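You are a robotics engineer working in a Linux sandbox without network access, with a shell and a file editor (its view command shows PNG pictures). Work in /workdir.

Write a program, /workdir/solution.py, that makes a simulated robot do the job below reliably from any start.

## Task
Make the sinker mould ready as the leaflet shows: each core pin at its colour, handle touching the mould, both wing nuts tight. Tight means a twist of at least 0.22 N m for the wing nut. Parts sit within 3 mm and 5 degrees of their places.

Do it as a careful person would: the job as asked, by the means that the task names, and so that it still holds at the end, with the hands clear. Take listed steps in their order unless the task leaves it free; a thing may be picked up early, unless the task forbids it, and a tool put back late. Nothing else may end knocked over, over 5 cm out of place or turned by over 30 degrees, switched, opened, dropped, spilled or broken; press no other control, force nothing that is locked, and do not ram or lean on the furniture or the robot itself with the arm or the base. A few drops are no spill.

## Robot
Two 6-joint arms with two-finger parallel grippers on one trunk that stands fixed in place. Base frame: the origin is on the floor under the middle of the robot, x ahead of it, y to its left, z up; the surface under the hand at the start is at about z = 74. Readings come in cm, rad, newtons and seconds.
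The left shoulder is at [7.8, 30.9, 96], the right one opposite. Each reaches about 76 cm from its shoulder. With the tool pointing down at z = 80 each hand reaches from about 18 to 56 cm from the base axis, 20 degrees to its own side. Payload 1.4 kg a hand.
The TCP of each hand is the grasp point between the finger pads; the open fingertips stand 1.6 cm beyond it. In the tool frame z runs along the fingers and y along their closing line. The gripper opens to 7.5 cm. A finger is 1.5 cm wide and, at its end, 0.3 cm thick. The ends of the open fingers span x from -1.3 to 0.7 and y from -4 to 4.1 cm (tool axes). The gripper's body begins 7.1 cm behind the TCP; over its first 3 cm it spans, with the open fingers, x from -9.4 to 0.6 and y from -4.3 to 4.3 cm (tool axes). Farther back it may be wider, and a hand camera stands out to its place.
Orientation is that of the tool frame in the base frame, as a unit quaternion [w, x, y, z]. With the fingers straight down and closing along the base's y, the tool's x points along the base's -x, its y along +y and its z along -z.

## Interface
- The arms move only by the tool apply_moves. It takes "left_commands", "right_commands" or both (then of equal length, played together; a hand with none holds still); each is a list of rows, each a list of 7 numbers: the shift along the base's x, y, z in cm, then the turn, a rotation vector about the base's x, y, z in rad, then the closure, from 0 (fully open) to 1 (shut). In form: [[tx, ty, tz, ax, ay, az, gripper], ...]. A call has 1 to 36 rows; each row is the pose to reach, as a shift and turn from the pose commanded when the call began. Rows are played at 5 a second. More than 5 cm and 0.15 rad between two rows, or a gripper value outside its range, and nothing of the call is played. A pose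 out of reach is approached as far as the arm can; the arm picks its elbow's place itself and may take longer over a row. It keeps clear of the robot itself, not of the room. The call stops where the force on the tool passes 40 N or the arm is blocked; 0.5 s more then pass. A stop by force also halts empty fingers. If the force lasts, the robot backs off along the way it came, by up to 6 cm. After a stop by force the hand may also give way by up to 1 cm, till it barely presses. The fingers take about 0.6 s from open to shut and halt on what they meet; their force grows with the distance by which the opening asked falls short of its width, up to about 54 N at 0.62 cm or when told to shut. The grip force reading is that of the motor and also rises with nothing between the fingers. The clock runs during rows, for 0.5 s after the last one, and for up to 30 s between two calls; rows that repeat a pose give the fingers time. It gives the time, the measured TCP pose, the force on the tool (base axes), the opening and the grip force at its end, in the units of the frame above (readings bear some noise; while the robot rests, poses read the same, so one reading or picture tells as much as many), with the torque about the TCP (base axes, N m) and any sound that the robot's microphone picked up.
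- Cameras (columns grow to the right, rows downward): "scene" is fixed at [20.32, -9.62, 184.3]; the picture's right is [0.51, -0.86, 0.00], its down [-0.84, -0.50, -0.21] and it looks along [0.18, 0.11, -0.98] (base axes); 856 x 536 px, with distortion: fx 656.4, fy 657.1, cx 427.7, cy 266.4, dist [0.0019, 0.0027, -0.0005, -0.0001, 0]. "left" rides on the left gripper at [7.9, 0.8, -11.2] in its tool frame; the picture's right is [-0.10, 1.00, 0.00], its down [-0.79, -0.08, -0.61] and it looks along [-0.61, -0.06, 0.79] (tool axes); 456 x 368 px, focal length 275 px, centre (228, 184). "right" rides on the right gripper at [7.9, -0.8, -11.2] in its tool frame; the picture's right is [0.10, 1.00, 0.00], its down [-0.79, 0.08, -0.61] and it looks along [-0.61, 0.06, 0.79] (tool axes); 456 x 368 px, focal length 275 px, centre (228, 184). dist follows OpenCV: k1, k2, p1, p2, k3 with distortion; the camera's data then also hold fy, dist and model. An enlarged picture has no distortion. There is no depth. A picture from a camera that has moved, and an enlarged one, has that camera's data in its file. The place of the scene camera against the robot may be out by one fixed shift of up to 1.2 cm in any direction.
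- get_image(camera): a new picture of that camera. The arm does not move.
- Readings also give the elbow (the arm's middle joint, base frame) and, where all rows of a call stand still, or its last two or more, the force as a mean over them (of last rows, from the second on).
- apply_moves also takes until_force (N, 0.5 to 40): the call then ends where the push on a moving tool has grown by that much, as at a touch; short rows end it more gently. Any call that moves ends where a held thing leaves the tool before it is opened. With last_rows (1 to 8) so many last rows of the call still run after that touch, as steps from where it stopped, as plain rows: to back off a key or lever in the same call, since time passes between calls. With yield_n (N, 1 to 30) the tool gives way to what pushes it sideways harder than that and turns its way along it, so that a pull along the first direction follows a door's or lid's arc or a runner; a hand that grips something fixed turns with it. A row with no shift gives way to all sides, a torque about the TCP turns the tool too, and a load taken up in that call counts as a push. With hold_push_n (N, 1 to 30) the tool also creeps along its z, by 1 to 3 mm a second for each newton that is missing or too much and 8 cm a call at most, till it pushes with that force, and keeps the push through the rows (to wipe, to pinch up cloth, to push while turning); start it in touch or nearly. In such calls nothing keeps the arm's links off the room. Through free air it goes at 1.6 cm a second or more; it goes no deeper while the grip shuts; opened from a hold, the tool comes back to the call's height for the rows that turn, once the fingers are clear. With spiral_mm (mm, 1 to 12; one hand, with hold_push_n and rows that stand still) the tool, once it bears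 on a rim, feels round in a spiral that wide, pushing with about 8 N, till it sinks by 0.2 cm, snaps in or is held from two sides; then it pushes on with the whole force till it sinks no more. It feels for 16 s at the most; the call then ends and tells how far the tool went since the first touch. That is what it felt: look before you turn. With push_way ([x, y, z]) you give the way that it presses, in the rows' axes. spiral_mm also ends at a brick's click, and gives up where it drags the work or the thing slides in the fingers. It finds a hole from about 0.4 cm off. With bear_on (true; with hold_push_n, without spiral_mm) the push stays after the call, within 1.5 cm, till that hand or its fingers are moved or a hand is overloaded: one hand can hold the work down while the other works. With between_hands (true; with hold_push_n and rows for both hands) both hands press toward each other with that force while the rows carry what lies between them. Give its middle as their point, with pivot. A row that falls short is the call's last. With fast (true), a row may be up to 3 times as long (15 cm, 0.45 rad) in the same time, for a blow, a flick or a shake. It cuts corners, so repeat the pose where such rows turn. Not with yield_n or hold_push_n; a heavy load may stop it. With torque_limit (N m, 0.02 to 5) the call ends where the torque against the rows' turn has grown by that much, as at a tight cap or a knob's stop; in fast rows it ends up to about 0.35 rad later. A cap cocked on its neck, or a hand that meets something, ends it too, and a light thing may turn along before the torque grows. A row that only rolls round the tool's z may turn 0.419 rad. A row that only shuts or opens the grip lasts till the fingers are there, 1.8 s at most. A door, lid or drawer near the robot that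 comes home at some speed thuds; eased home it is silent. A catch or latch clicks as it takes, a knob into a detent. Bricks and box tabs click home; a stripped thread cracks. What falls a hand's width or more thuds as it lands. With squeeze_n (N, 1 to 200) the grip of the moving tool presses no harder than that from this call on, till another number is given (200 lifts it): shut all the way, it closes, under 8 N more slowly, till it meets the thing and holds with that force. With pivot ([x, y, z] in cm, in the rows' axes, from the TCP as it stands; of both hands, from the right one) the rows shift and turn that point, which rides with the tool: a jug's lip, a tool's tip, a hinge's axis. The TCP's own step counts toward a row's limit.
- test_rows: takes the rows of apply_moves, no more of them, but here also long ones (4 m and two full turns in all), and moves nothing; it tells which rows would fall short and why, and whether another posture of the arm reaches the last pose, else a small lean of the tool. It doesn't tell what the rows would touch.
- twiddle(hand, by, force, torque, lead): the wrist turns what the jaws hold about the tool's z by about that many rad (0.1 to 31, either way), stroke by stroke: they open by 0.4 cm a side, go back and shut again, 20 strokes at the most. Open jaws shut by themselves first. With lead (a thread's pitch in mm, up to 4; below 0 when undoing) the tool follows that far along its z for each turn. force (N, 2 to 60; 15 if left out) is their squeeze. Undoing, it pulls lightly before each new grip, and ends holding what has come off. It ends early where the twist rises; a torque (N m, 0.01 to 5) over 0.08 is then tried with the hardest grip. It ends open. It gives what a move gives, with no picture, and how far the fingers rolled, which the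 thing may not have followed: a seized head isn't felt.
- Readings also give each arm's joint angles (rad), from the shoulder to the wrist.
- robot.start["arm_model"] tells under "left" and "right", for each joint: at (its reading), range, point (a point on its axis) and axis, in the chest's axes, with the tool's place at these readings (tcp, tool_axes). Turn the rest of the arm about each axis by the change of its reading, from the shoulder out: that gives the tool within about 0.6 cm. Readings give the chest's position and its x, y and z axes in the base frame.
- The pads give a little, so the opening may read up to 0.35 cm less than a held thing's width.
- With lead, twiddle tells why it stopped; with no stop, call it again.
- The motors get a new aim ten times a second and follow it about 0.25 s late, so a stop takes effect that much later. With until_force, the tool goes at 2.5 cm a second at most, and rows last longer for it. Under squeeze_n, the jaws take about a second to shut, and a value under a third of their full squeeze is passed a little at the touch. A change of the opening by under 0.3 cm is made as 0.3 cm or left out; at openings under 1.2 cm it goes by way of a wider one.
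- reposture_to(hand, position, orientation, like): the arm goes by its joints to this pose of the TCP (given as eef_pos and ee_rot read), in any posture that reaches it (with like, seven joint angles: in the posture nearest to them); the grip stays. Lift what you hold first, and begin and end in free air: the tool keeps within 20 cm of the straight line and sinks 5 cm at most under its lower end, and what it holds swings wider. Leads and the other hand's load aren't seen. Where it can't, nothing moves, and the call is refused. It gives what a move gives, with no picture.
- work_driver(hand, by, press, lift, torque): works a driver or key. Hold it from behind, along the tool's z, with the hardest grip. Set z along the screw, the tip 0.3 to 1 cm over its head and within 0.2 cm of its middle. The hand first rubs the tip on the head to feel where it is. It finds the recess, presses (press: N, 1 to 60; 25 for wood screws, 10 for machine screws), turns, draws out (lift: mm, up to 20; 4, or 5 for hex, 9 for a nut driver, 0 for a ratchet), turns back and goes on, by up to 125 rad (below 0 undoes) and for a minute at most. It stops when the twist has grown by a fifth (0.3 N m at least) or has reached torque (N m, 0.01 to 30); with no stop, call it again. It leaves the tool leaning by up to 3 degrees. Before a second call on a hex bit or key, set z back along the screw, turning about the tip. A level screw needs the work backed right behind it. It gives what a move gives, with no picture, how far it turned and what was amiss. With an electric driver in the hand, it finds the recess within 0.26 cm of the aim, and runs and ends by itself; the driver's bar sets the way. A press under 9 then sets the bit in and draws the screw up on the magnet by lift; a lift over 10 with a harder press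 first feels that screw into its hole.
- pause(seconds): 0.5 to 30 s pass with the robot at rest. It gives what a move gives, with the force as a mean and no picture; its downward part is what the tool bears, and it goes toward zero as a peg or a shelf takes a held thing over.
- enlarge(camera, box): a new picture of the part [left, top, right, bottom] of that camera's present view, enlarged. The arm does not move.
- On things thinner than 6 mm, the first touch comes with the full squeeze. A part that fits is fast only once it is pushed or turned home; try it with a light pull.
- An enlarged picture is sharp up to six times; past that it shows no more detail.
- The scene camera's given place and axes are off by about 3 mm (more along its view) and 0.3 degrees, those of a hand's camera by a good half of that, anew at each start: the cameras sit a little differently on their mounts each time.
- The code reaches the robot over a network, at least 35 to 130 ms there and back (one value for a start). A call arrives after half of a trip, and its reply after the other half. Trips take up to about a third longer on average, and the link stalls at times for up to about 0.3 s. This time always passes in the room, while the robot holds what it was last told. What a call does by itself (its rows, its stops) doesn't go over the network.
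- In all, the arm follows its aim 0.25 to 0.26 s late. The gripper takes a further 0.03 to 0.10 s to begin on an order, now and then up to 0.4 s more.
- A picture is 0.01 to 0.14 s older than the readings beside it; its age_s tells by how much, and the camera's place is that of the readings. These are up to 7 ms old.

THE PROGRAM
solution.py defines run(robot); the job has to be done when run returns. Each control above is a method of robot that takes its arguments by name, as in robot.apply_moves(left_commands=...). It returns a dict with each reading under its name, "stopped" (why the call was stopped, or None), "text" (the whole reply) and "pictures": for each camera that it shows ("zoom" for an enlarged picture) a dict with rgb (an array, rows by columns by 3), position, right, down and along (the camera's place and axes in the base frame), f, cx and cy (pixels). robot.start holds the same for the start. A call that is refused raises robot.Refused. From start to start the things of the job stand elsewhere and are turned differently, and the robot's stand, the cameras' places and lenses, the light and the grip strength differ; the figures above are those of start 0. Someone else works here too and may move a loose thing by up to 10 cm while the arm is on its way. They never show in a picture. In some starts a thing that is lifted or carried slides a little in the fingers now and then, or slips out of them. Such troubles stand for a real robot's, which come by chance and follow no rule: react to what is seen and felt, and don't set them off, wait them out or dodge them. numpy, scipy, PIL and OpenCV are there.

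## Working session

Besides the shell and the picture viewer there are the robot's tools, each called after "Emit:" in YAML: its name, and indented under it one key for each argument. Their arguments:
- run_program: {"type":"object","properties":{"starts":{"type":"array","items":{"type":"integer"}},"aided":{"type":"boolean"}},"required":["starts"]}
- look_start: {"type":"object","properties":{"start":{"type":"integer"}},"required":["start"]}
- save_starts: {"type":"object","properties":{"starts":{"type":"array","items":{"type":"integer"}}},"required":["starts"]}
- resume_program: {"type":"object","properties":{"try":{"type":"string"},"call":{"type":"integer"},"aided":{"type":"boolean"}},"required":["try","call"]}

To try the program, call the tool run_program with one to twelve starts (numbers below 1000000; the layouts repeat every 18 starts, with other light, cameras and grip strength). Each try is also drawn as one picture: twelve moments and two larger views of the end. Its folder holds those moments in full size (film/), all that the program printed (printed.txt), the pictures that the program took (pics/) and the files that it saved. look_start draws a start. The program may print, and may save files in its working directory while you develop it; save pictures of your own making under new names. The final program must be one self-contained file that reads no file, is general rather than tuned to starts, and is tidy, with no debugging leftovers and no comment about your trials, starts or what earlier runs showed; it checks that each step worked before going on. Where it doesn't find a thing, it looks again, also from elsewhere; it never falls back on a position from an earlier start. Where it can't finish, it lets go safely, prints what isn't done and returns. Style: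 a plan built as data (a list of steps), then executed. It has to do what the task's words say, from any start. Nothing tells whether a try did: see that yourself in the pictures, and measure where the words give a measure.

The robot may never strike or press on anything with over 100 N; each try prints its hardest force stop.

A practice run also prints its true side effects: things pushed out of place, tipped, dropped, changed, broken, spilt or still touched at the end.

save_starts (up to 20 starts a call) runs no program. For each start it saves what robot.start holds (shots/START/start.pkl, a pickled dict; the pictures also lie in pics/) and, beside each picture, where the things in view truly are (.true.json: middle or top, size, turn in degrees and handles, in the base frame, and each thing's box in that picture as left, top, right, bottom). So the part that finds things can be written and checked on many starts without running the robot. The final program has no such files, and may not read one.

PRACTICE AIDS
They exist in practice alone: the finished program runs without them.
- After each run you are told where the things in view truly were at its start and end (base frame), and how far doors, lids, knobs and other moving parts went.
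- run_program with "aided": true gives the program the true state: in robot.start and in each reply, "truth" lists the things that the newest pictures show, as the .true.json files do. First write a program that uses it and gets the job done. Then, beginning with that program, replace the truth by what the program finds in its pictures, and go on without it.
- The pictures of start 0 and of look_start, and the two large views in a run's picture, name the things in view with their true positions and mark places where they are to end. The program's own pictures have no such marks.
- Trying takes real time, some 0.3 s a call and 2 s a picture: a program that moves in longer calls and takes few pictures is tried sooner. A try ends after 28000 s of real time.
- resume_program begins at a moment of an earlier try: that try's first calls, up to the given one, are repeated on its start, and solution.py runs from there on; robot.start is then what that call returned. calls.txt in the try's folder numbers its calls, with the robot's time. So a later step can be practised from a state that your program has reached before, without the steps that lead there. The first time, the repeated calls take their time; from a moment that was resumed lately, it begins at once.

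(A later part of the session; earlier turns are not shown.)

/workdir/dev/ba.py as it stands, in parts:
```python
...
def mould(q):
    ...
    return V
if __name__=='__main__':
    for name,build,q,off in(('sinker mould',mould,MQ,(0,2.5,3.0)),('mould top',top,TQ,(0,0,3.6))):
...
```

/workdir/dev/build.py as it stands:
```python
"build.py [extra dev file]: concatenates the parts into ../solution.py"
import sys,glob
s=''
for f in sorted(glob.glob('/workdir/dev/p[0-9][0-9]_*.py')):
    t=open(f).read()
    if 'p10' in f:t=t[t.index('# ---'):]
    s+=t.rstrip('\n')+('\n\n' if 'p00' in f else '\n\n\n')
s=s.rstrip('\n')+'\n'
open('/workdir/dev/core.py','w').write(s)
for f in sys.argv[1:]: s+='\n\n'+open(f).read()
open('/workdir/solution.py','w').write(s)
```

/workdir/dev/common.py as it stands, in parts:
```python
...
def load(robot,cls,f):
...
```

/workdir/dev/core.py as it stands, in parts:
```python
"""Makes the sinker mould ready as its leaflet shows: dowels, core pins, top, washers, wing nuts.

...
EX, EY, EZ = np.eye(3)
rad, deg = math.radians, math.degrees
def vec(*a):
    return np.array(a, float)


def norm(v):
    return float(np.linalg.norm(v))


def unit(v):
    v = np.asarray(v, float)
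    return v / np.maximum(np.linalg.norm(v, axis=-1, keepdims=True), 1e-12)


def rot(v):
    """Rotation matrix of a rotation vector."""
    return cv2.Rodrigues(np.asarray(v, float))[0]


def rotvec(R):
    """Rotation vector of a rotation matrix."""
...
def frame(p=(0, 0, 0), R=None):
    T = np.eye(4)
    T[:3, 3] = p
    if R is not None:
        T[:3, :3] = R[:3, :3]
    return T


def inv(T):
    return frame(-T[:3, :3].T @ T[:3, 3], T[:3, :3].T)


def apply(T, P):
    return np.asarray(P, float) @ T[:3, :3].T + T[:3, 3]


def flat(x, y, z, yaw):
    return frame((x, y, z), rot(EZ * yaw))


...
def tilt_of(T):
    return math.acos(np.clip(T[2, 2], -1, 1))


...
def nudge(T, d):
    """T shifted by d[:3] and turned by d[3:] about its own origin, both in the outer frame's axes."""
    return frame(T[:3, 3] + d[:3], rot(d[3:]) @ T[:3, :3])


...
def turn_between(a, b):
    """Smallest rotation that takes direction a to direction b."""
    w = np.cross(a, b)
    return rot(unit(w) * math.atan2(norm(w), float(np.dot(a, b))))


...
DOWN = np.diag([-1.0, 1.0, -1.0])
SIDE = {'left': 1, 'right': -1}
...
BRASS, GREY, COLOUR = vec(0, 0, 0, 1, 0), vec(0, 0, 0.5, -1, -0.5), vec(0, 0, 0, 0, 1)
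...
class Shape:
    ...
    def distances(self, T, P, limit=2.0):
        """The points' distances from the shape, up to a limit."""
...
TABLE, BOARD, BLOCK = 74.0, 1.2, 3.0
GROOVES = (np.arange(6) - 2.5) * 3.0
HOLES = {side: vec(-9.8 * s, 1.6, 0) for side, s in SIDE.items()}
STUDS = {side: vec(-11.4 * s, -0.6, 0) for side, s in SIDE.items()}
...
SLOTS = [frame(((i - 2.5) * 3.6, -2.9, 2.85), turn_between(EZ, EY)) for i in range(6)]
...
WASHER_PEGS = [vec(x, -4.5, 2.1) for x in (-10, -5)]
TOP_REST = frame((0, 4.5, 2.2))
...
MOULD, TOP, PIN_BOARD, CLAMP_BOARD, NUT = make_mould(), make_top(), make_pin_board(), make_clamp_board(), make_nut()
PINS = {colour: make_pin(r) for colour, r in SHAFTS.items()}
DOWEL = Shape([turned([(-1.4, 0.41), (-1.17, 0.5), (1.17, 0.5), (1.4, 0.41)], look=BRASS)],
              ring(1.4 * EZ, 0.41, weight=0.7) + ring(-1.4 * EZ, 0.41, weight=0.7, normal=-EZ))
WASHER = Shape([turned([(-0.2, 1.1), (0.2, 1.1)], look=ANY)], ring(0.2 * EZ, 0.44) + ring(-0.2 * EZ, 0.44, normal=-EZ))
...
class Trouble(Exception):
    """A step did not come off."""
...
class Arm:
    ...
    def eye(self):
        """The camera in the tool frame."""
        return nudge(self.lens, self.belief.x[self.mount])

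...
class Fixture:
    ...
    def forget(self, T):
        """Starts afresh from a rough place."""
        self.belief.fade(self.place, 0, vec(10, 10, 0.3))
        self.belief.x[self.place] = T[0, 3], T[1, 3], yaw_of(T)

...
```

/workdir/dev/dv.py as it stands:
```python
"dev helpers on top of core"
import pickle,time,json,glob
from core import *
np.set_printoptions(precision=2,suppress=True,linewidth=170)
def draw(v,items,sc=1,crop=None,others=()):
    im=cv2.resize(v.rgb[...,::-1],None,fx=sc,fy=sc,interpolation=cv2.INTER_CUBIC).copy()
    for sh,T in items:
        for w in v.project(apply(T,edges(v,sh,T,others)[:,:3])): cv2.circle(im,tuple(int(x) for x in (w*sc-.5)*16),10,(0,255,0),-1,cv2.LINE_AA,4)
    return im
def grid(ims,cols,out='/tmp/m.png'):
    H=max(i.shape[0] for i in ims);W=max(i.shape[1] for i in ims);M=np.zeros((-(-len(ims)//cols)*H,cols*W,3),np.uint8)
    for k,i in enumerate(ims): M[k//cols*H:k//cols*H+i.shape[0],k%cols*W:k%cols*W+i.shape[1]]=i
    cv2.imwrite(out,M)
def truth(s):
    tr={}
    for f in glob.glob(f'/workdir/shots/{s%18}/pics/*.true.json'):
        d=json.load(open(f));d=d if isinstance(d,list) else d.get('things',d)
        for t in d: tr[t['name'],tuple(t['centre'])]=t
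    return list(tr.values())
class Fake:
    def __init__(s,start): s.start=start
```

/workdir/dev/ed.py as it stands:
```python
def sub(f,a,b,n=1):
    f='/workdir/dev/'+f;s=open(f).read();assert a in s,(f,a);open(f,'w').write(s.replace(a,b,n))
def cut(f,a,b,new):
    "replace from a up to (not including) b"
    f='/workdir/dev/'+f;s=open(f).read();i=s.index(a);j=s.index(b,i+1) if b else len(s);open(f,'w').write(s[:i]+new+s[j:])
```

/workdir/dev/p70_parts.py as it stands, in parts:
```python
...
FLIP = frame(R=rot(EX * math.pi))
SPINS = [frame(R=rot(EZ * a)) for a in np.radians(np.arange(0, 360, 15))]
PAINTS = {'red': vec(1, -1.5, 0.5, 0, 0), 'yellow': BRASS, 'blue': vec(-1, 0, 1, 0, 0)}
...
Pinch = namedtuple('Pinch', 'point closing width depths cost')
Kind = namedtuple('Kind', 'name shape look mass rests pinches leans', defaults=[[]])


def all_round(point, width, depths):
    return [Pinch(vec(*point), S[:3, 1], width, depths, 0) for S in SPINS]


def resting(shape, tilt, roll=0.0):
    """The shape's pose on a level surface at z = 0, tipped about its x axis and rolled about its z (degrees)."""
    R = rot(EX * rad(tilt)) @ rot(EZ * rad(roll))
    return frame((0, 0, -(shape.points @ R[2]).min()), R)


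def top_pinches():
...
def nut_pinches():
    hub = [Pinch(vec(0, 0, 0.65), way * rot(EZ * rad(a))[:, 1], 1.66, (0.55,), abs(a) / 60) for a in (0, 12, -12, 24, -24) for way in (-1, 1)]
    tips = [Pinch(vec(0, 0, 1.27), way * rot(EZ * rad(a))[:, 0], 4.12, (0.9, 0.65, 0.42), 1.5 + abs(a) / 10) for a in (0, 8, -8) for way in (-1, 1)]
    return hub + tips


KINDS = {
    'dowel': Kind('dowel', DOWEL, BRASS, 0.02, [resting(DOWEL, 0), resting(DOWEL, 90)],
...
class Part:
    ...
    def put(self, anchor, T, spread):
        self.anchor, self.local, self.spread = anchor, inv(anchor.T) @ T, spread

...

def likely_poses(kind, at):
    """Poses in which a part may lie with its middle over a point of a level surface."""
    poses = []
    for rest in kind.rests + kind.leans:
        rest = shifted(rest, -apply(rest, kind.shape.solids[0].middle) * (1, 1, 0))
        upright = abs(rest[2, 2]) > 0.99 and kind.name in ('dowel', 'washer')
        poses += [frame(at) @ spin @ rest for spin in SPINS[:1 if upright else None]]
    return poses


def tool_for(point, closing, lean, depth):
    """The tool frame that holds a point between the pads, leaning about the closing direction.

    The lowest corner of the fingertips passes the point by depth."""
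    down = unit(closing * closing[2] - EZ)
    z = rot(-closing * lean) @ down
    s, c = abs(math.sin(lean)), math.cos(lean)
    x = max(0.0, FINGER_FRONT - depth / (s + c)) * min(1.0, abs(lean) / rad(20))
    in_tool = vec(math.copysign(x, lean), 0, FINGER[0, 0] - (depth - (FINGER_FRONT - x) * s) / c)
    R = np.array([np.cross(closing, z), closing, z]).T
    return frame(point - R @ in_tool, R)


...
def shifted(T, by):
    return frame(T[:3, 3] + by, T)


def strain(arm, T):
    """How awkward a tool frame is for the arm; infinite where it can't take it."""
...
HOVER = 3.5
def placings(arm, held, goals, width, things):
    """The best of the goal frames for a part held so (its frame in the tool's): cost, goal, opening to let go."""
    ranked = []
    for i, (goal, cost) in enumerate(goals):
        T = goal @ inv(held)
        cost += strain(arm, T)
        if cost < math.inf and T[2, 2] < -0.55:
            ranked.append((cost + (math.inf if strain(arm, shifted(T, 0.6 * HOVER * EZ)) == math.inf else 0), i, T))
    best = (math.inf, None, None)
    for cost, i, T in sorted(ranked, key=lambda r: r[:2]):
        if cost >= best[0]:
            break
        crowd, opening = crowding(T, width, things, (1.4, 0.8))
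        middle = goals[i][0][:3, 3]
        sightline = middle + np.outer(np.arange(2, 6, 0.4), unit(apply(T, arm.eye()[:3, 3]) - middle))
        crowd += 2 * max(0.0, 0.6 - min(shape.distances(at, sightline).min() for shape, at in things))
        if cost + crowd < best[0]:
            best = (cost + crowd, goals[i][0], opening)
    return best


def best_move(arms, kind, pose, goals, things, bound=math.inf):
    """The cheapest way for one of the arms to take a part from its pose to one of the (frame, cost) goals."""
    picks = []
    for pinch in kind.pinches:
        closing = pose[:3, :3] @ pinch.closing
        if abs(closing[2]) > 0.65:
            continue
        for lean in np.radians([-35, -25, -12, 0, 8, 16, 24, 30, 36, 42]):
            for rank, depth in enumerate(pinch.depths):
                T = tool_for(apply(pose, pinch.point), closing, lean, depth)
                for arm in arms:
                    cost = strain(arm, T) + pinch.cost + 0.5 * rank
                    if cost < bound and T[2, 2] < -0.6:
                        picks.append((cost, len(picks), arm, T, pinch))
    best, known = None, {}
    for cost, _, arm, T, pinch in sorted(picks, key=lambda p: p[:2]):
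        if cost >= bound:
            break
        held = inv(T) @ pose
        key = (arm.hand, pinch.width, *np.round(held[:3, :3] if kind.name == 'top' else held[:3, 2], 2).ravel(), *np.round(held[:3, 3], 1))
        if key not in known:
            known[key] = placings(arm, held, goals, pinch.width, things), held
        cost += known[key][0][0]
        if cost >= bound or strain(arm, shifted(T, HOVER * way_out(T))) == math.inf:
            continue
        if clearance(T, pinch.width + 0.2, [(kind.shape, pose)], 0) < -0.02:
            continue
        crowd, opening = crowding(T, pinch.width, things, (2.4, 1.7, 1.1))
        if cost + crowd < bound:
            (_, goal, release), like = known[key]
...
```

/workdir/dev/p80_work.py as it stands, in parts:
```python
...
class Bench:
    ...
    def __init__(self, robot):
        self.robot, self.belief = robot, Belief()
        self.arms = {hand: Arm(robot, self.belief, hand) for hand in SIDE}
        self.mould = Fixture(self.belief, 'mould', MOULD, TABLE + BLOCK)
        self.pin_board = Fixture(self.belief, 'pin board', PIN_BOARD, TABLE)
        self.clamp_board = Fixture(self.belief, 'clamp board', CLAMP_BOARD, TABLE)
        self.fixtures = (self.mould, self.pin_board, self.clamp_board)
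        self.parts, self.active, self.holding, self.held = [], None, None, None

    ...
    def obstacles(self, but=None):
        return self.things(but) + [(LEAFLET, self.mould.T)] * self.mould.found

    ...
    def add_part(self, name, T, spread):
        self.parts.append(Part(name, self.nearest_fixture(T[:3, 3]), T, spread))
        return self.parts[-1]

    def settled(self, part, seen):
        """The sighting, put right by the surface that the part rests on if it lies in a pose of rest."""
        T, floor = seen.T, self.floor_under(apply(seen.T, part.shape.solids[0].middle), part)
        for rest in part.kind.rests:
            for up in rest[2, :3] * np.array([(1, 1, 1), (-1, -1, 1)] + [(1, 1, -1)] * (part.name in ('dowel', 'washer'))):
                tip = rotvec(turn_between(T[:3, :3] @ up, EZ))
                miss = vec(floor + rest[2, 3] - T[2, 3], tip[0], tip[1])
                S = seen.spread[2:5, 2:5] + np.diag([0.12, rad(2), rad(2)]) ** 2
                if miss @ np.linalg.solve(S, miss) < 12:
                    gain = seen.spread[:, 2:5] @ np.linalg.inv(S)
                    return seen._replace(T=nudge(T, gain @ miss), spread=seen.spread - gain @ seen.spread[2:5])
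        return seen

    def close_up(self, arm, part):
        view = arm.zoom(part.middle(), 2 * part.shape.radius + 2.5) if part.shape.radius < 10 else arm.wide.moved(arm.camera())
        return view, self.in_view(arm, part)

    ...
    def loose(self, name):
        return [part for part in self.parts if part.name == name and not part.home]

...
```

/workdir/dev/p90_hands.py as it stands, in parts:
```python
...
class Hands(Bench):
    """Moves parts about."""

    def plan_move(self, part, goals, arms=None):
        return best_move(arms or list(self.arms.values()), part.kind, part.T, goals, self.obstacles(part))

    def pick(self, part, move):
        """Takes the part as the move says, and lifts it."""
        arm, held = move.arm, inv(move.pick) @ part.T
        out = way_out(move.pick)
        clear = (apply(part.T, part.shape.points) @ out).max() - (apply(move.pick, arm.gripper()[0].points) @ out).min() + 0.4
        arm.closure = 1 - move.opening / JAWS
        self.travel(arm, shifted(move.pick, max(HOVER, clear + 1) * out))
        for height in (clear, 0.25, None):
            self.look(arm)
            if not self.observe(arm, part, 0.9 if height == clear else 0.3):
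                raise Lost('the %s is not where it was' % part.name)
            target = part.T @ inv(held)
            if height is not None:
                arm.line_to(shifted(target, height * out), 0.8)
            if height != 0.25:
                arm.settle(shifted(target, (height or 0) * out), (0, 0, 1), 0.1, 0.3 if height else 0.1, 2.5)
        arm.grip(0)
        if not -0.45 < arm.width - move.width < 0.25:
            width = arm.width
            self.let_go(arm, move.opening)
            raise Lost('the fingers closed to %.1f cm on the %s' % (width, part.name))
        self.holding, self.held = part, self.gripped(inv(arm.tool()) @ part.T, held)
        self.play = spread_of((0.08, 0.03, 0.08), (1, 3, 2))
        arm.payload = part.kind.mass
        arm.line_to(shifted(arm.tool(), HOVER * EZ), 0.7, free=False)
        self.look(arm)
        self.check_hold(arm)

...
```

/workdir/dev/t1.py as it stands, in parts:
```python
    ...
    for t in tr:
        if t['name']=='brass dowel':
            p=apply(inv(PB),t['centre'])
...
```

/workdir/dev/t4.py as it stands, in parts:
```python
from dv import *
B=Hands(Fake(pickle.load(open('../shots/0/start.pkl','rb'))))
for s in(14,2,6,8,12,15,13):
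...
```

View /tmp/m.png

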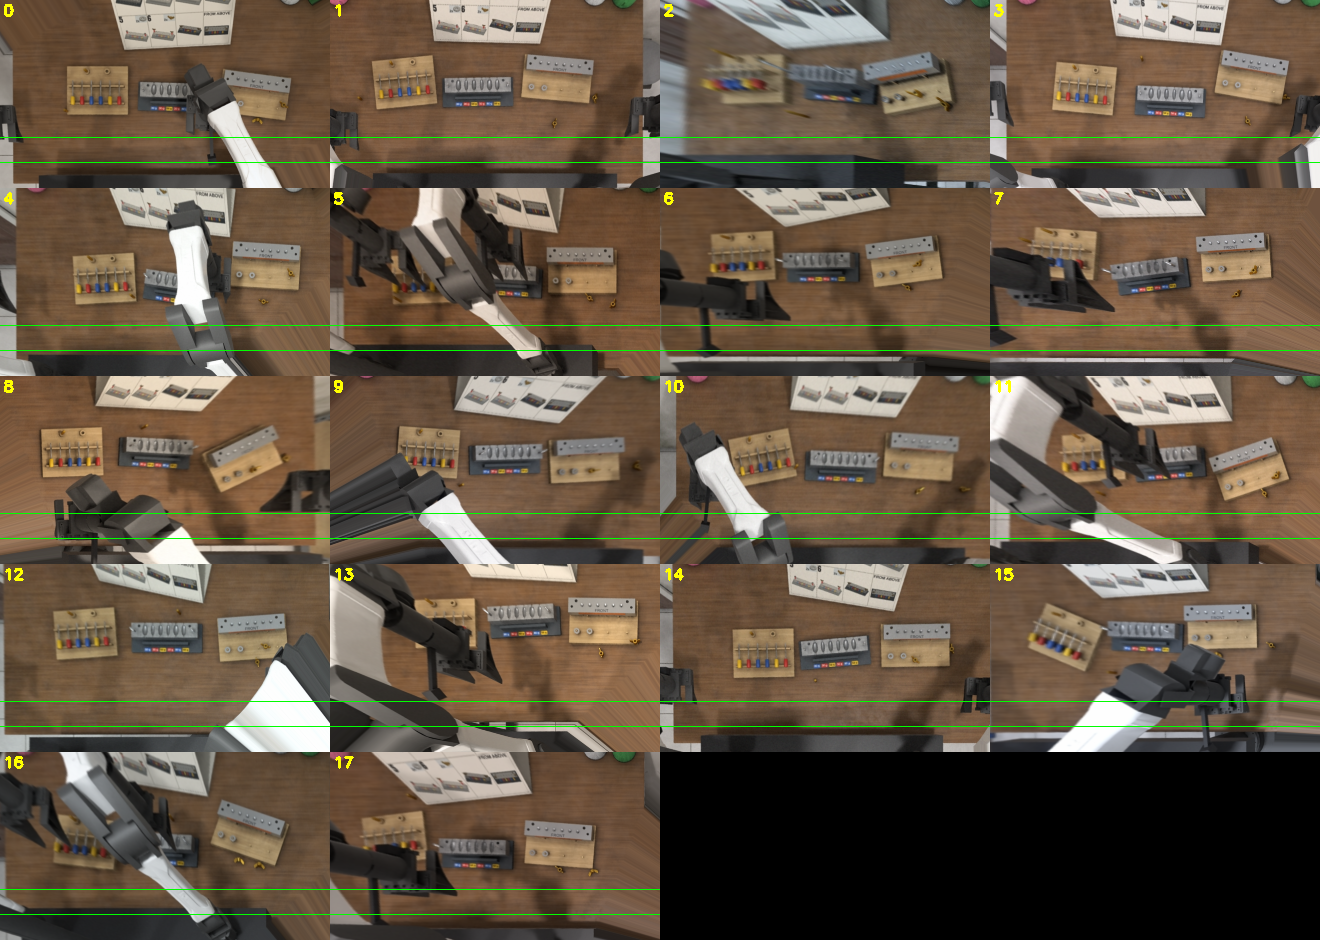

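```bash
cd /workdir/dev; python - <<'E'
from ed import *
sub('p70_parts.py',"""Kind = namedtuple('Kind', 'name shape look mass rests pinches leans', defaults=[[]])
""","""# A kind of part. alike are the turns that leave it the same. rests are its poses on a level surface, the one in
# which it is fitted first; it finds its way to them from as far off as sway (degrees). leans are other poses.
Kind = namedtuple('Kind', 'name shape look mass alike rests sway pinches leans', defaults=[[]])
""")
cut('p70_parts.py',"KINDS = {","STOCK =","""SPOOL = SPINS + [FLIP @ spin for spin in SPINS]
KINDS = {
    'dowel': Kind('dowel', DOWEL, BRASS, 0.02, SPOOL, [resting(DOWEL, 0), resting(DOWEL, 90)], 8,
                  all_round((0, 0, 0.85), 1.0, (0.7, 0.42)) + all_round((0, 0, -0.85), 1.0, (0.7, 0.42))),
    'washer': Kind('washer', WASHER, GREY, 0.01, SPOOL, [resting(WASHER, 0)], 20, all_round((0, 0, 0), 2.2, (0.6, 0.42, 0.2))),
    'nut': Kind('nut', NUT, BRASS, 0.02, SPINS[::12], [resting(NUT, *a) for a in ((0, 0), (90, 0), (90, 20), (90, -20), (128, 0))], 24,
                nut_pinches(), [resting(NUT, tilt, roll) for tilt in (22, 45, 68, 110, 150, 180) for roll in range(0, 180, 30)]),
    'top': Kind('top', TOP, GREY, 0.54, SPINS[:1], [resting(TOP, 0)], 0, top_pinches()),
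    **{colour + ' pin': Kind('pin', shape, PAINTS[colour], 0.01, SPINS, [resting(shape, 93)], 4, all_round((0, 0, -1.35), 1.44, (0.65, 0.45)))
       for colour, shape in PINS.items()}}

""")
sub('p70_parts.py',"""def likely_poses(kind, at):""",'''def righting(kind, rest, T, up=EZ):
    """The least turn that tips a part from its pose T into a pose of rest, and the part's upward direction then."""
    ups = np.array([T[:3, :3] @ alike[:3, :3] @ rest[2, :3] for alike in kind.alike])
    nearest = ups[(ups @ up).argmax()]
    return rotvec(turn_between(nearest, up)), nearest


def standing(shape, R, spot):
    """The shape, turned so, with its lowest point at the height of a spot and its middle over it."""
    return frame(spot - np.r_[R[:2, :3] @ shape.solids[0].middle, (shape.points @ R[2, :3]).min()], R)


def likely_poses(kind, at):''')
cut('p70_parts.py',"    poses = []\n    for rest in kind.rests + kind.leans","def tool_for","""    return [standing(kind.shape, spin @ rest, at) for rest in kind.rests + kind.leans
            for spin in SPINS[:1 if abs(rest[2, 2]) > 0.99 and kind.alike is SPOOL else None]]


""")
sub('p70_parts.py','''    """The best of the goal frames for a part held so (its frame in the tool's): cost, goal, opening to let go."""
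    ranked = []
    for i, (goal, cost) in enumerate(goals):
        T = goal @ inv(held)
        cost += strain(arm, T)
        if cost < math.inf and T[2, 2] < -0.55:
            ranked.append((cost + (math.inf if strain(arm, shifted(T, 0.6 * HOVER * EZ)) == math.inf else 0), i, T))
''','''    """The best of the (frame, cost) goals for a part held so (its frame in the tool's): cost, goal, opening to let go."""
    ranked = []
    for i, (goal, cost) in enumerate(goals):
        T = goal @ inv(held)
        cost += strain(arm, T) if T[2, 2] < -0.55 else math.inf
        if cost < math.inf and strain(arm, shifted(T, 0.6 * HOVER * EZ)) < math.inf:
            ranked.append((cost, i, T))
''')
sub('p70_parts.py','''to one of the (frame, cost) goals."""''','''to a goal.

    goals gives the (frame, cost) pairs for a way of holding the part."""''')
sub('p70_parts.py',"[-35, -25, -12, 0, 8, 16, 24, 30, 36, 42]","[-42, -35, -25, -12, 0, 8, 16, 24, 30, 36, 42, 46]")
sub('p70_parts.py',"placings(arm, held, goals, pinch.width, things), held","placings(arm, held, goals(held), pinch.width, things), held")
open('p70_parts.py','a').write('''

def set_downs(kind, rest, spot, seat, held):
    """The (frame, cost) goals from which a part that is held so comes to a rest at a spot, the liker its seat the better."""
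    tip, up = righting(kind, rest, DOWN_FRAME @ held)
    goals = []
    for sway in {min(norm(tip), rad(kind.sway) * share) for share in (0, 0.5, 1)}:
        R = rot(tip - unit(tip) * sway) @ DOWN @ held[:3, :3]
        for spin in SPINS:
            pose = standing(kind.shape, spin[:3, :3] @ R, spot)
            axis = 0 if kind.name == 'top' else 2
            askew = 1 - pose[:3, axis] @ seat[:3, axis] if kind.name in ('top', 'pin') else 0
            goals.append((pose, 4 * askew + 1.2 * (sway / rad(kind.sway + 1)) ** 2))
    return goals


Route = namedtuple('Route', 'cost move stop')
STOP = 4.0


def best_route(arms, kind, pose, seats, spots, things, stops, bound=math.inf):
    """The cheapest way to one of the seats with up to so many stops on the table: its cost and first move, and
    the pose in which the part lies after that if it is a stop."""
    move = best_move(arms, kind, pose, lambda held: [(seat, 0) for seat in seats], things, bound)
    best = move and Route(move.cost, move, None)
    for spot in spots if 0 < stops <= len(kind.rests) else []:
        bound, rest = best.cost if best else bound, kind.rests[stops - 1]
        move = best_move(arms, kind, pose, functools.partial(set_downs, kind, rest, spot, seats[0]), things, bound - STOP - 1)
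        if move:
            stop = standing(kind.shape, rot(righting(kind, rest, move.goal)[0]) @ move.goal[:3, :3], spot)
            onward = best_route(arms, kind, stop, seats, spots, things, stops - 1, bound - STOP - move.cost)
            best = Route(move.cost + STOP + onward.cost, move, stop) if onward else best
    return best
''')
sub('p70_parts.py',"DOWN_FRAME @ held","frame(R=DOWN) @ held")
cut('p80_work.py',"        for rest in part.kind.rests:\n            for up in","    def close_up","""        for rest in part.kind.rests:
            tip = righting(part.kind, rest, T)[0]
            miss = vec(floor + rest[2, 3] - T[2, 3], tip[0], tip[1])
            S = seen.spread[2:5, 2:5] + np.diag([0.12, rad(2), rad(2)]) ** 2
            if miss @ np.linalg.solve(S, miss) < 12:
                gain = seen.spread[:, 2:5] @ np.linalg.inv(S)
                return seen._replace(T=nudge(T, gain @ miss), spread=seen.spread - gain @ seen.spread[2:5])
        return seen

""")
cut('p90_hands.py',"    def plan_move","    def pick",'''    def free_spots(self, part):
        """Up to three places on the table with room for the part and the fingers: in the middle and to each side."""
        grid = np.array([(x, y, TABLE) for x in range(28, 44, 2) for y in range(-36, 37, 3)], float)
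        room = min(part.shape.radius + 3.5, 9)
        for shape, T in self.obstacles(part):
            grid = grid[shape.distances(T, grid + 0.5 * EZ, room) >= room]
        return [min(grid, key=lambda spot: norm(spot[:2] - (32, y))) for y in (0, 18, -18) if len(grid)]

    def plan_route(self, name, seats):
        """The loose part of this name that is easiest to bring to one of the seats, and its route."""
        arms, best = list(self.arms.values()), (None, None)
        for stops in (0, 1, 2):
            for part in self.loose(name) if best[1] is None or (stops == 1 and best[1].cost > STOP + 2) else []:
                bound = best[1].cost if best[1] else math.inf
                route = best_route(arms, part.kind, part.T, seats, self.free_spots(part), self.obstacles(part), stops, bound)
                best = (part, route) if route else best
        if best[1] is None:
            raise Trouble('neither arm can bring the %s to its place' % name)
        return best

''')
E
python build.py
cat > t6.py <<'E'
from dv import *
import sys
def setup(s):
    B=Hands(Fake(pickle.load(open('../shots/0/start.pkl','rb'))));tr=truth(s);g=lambda n:[t for t in tr if t['name']==n]
    miss=[]
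    for f,n,off in((B.mould,'sinker mould',2.1),(B.pin_board,'pin board',0),(B.clamp_board,'clamp board',0)):
        t=g(n)[0];f.forget(flat(*t['centre'][:2],f.z,rad(t['yaw']))@frame((0,off,0)));f.found=True
    for sl,c in zip(SLOTS,['yellow','red','blue','blue','yellow','red']):B.add_part(c+' pin',B.pin_board.T@sl,np.eye(6))
    B.add_part('top',B.clamp_board.T@TOP_REST,np.eye(6))
    for at in WASHER_PEGS:B.add_part('washer',B.clamp_board.T@frame(at),np.eye(6))
    for t in g('brass dowel'):B.add_part('dowel',frame(t['centre'],rot(EZ*rad(t['yaw']))@rot(EX*rad(t['tilt']))),np.eye(6))
    for t in g('wing nut'):
        R=rot(EZ*rad(t['yaw']))@rot(EX*rad(t['tilt']));T=frame(vec(*t['centre'])-R[:,2]*.95,R);lo=apply(T,NUT.points)[:,2].min()
        B.add_part('nut',shifted(T,max(0,74-lo)*EZ),np.eye(6))
    return B
if __name__=='__main__':
  for s in map(int,sys.argv[1:]):
    B=setup(s);M=B.mould.T;out=[];t0=time.time()
    steps=[('dowel',frame(HOLES[k]+.6*EZ),-.8) for k in SIDE]+[(c+' pin',frame((x,-2.8,0),turn_between(EZ,EY)),0) for x,c in zip(GROOVES,'blue red yellow red blue yellow'.split())]+[('top',frame(.8*EZ),-.8)]+[('washer',frame(STUDS[k]+2.6*EZ),-1) for k in SIDE]+[('nut',frame(STUDS[k]+2.5*EZ),0) for k in SIDE]
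    for n,seat,dz in steps:
        seats=[M@seat@S for S in(SPINS if n=='nut' else KINDS[n].alike)];o=n.split()[-1][0].upper()+':'
        if not B.loose(n):out.append(o+'?');continue
        try:
            for k in range(4):
                p,r=B.plan_route(n,seats);m=r.move;T=m.goal@inv(p.T)@m.pick
                o+=f"{m.arm.hand[0]}{m.cost:.0f}({deg(tilt_of(m.pick@FLIP)):.0f},{deg(tilt_of(T@FLIP)):.0f})"+('t' if m.width>4 and n=='nut' else '')
                if r.stop is None:break
                p.put(p.anchor,r.stop,p.spread);o+='>'
        except Trouble as e:o+='FAIL';p=B.loose(n)[0]
        p.put(B.mould,shifted(M@seat,dz*EZ),p.spread);p.home=True;out.append(o)
    print(s,' '.join(out),f'{time.time()-t0:.0f}s',flush=True)
E
export OMP_NUM_THREADS=1 OPENBLAS_NUM_THREADS=1; (timeout 560 ./r t6.py 0 1 2 3 4 5 6 7 8 > /tmp/a.txt 2>&1 &  timeout 560 ./r t6.py 9 10 11 12 13 14 15 16 17 > /tmp/b.txt 2>&1; wait); cat /tmp/a.txt /tmp/b.txt
```

```text
0 D:l0(16,16) D:l3(36,36) P:l1(8,8) P:l1(8,8) P:l1(16,16) P:l1(16,16) P:l2(24,24) P:l3(30,30) T:r1(8,8) W:r2(24,24) W:r0(0,0) N:r3(24,24) N:r11(14,54)t>r1(0,0) 4s
1 D:l0(8,8) D:l1(30,30) P:l1(8,8) P:l1(8,8) P:l1(8,8) P:l1(8,8) P:l1(16,16) P:l1(16,16) T:r4(31,31) W:l3(42,42) W:r1(16,16) N:l4(42,42) N:r5(12,26)t>l6(35,55)t 18s
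2 D:l1(24,24) D:r0(8,8) P:l1(16,16) P:l1(16,16) P:l2(24,24) P:l2(30,30) P:l3(30,30) P:l3(24,28) T:r2(16,16) W:r2(30,30) W:r0(0,0) N:r3(30,30) N:r5(26,22)t 4s
3 D:l0(16,16) D:l2(36,36) P:l1(8,8) P:l1(8,8) P:l1(16,16) P:l1(16,16) P:l2(24,24) P:l2(16,22) T:r3(8,8) W:r1(24,24) W:r0(0,0) N:r2(24,24) N:r6(6,45)t 3s
4 D:l0(16,16) D:l2(36,36) P:l1(8,8) P:l1(8,8) P:l1(16,16) P:l1(16,16) P:l2(24,24) P:l2(24,24) T:r3(8,8) W:r1(24,24) W:r0(0,0) N:r2(24,24) N:r1(0,0) 4s
5 D:l0(16,16) D:? P:l1(8,8) P:l1(16,16) P:l1(16,16) P:l2(24,24) P:l2(30,30) P:l3(24,28) T:r1(8,8) W:r1(24,24) W:r0(0,0) N:r2(24,24) N:r2(8,8) 3s
6 D:l1(24,24) D:l3(42,42) P:l1(16,16) P:l1(16,16) P:l2(16,16) P:l2(24,24) P:l2(30,30) P:l3(24,28) T:r4(21,21) W:r3(42,42) W:r1(16,16) N:r4(42,42) N:r2(16,16) 3s
7 D:l2(30,30) D:l3(42,42) P:l1(8,8) P:l1(8,8) P:l1(16,16) P:l2(24,24) P:l2(30,30) P:l3(16,22) T:r3(16,16) W:r2(36,36) W:r1(16,16) N:r3(36,36) N:r1(16,16) 4s
8 D:l2(24,24) D:l3(42,42) P:l1(16,16) P:l1(16,16) P:l1(16,16) P:l2(24,24) P:l2(24,24) P:l2(30,30) T:r2(0,0)>l7(46,46) W:l4(42,42) W:r1(24,24) N:r1(8,0)>l2(16,16) N:r4(24,2)t>l6(42,48)t 17s
9 D:l1(24,24) D:r1(24,24) P:l1(16,16) P:l1(16,16) P:l2(24,24) P:l2(24,24) P:l3(30,30) P:l3(24,28) T:r2(12,12) W:r2(36,36) W:r1(8,8) N:r3(36,36) N:r1(8,8) 4s
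10 D:l1(24,24) D:r3(36,36) P:l1(16,16) P:l1(16,16) P:l2(24,24) P:l2(24,24) P:l3(30,30) P:l3(24,28) T:r3(11,11) W:r2(30,30) W:r0(0,0) N:r2(30,30) N:r1(0,0) 4s
11 D:l1(24,24) D:l4(46,46) P:l1(16,16) P:l1(16,16) P:l2(24,24) P:l2(30,30) P:l3(24,28) P:l4(30,33) T:r2(0,0) W:r2(30,30) W:r1(8,8) N:r2(30,30) N:r1(8,8) 4s
12 D:l2(30,30) D:r4(42,42) P:l1(16,16) P:l2(24,24) P:l2(24,24) P:l2(30,30) P:l3(36,36) P:l4(30,33) T:r5(28,28) W:r4(46,46) W:r1(24,24) N:r5(46,46)t N:r5(13,29)t 4s
Traceback (most recent call last):
  File "/workdir/dev/t6.py", line 18, in <module>
    B=setup(s);M=B.mould.T;out=[];t0=time.time()
  File "/workdir/dev/t6.py", line 7, in setup
    t=g(n)[0];f.forget(flat(*t['centre'][:2],f.z,rad(t['yaw']))@frame((0,off,0)));f.found=True
      ~~~~^^^
IndexError: list index out of range
```

```bash
cd /workdir/dev; python - <<'E'
from dv import *
for s in range(13,18):print(s,sorted((t['name'][:9],*np.round(t['centre'][:2]).astype(int).tolist()) for t in truth(s) if 'core' not in t['name']))
E
sed -i "s/t=g(n)\[0\];f.forget/t=(g(n) or [dict(centre={13:(59,19),16:(47,25),17:(51,27),15:(56,30)}[s],yaw=-90)])[0];f.forget/" t6.py
export OMP_NUM_THREADS=1 OPENBLAS_NUM_THREADS=1; (timeout 560 ./r t6.py 13 > /tmp/a.txt 2>&1 &  timeout 560 ./r t6.py 14 15 16 17 > /tmp/b.txt 2>&1; wait); cat /tmp/a.txt /tmp/b.txt
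```

```text
13 [('brass dow', 47, 14), ('brass dow', 68, 24), ('mould top', 66, -43), ('pin board', 61, 20), ('sinker mo', 62, -11), ('thick was', 57, -38), ('thick was', 57, -33), ('wing nut', 49, -42), ('wing nut', 53, -55)]
14 [('brass dow', 37, 3), ('brass dow', 55, 28), ('clamp boa', 51, -36), ('mould top', 56, -36), ('pin board', 48, 24), ('sinker mo', 48, -4), ('thick was', 47, -31), ('thick was', 47, -26), ('wing nut', 45, -36), ('wing nut', 50, -51)]
15 [('brass dow', 41, 14), ('brass dow', 63, 34), ('clamp boa', 59, -29), ('mould top', 64, -28), ('pin board', 55, 33), ('sinker mo', 55, 1), ('thick was', 54, -24), ('thick was', 54, -19), ('wing nut', 48, -26), ('wing nut', 52, -48)]
16 [('brass dow', 55, 34), ('brass dow', 57, -3), ('clamp boa', 51, -33), ('mould top', 55, -35), ('pin board', 48, 31), ('sinker mo', 45, 1), ('thick was', 48, -27), ('thick was', 50, -22), ('wing nut', 38, -37), ('wing nut', 41, -29)]
17 [('brass dow', 58, 43), ('brass dow', 68, 31), ('clamp boa', 49, -27), ('mould top', 54, -27), ('pin board', 51, 38), ('sinker mo', 46, 6), ('thick was', 45, -22), ('thick was', 45, -17), ('wing nut', 38, -40), ('wing nut', 39, -27)]
13 D:r4(46,46) D:l3(42,38)>r3(36,36) P:l4(36,39) P:r4(41,30) P:r6(46,36) P:l1(16,13)>r2(24,27) P:l1(16,11)>r2(24,27) P:l1(16,13)>r2(24,27) T:FAIL W:l4(42,42) W:l2(8,0)>r4(30,30) N:r4(42,42) N:r2(30,30) 18s
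14 D:l0(16,16) D:r0(8,8) P:l1(8,8) P:l1(16,16) P:l1(16,16) P:l2(24,24) P:l3(16,22) P:r3(34,16) T:r2(0,0) W:r2(24,24) W:r0(0,0) N:r3(30,30) N:r3(8,8)t 4s
15 D:l1(24,24) D:l4(46,46) P:l1(16,16) P:l1(16,16) P:l2(24,24) P:l2(24,24) P:l2(30,30) P:l3(36,36) T:r6(28,28) W:r5(46,46) W:r1(24,24) N:r6(46,46)t N:r8(12,54)t>r3(24,24)t 5s
16 D:l0(8,8) D:r2(30,30) P:l1(8,8) P:l1(8,8) P:l1(8,8) P:l1(8,8) P:l1(8,8) P:l1(16,16) T:r1(16,16) W:r2(30,30) W:r0(0,0) N:r8(26,41)t>l1(0,0) N:r4(24,2)t>l6(42,48)t 14s
17 D:l1(24,24) D:l5(42,42) P:l1(8,8) P:l1(8,8) P:l1(8,8) P:l1(8,8) P:l1(8,8) P:l1(8,8) T:r2(24,24) W:l2(36,36) W:r0(8,8) N:r8(42,42)t N:r7(46,44)t 7s
```

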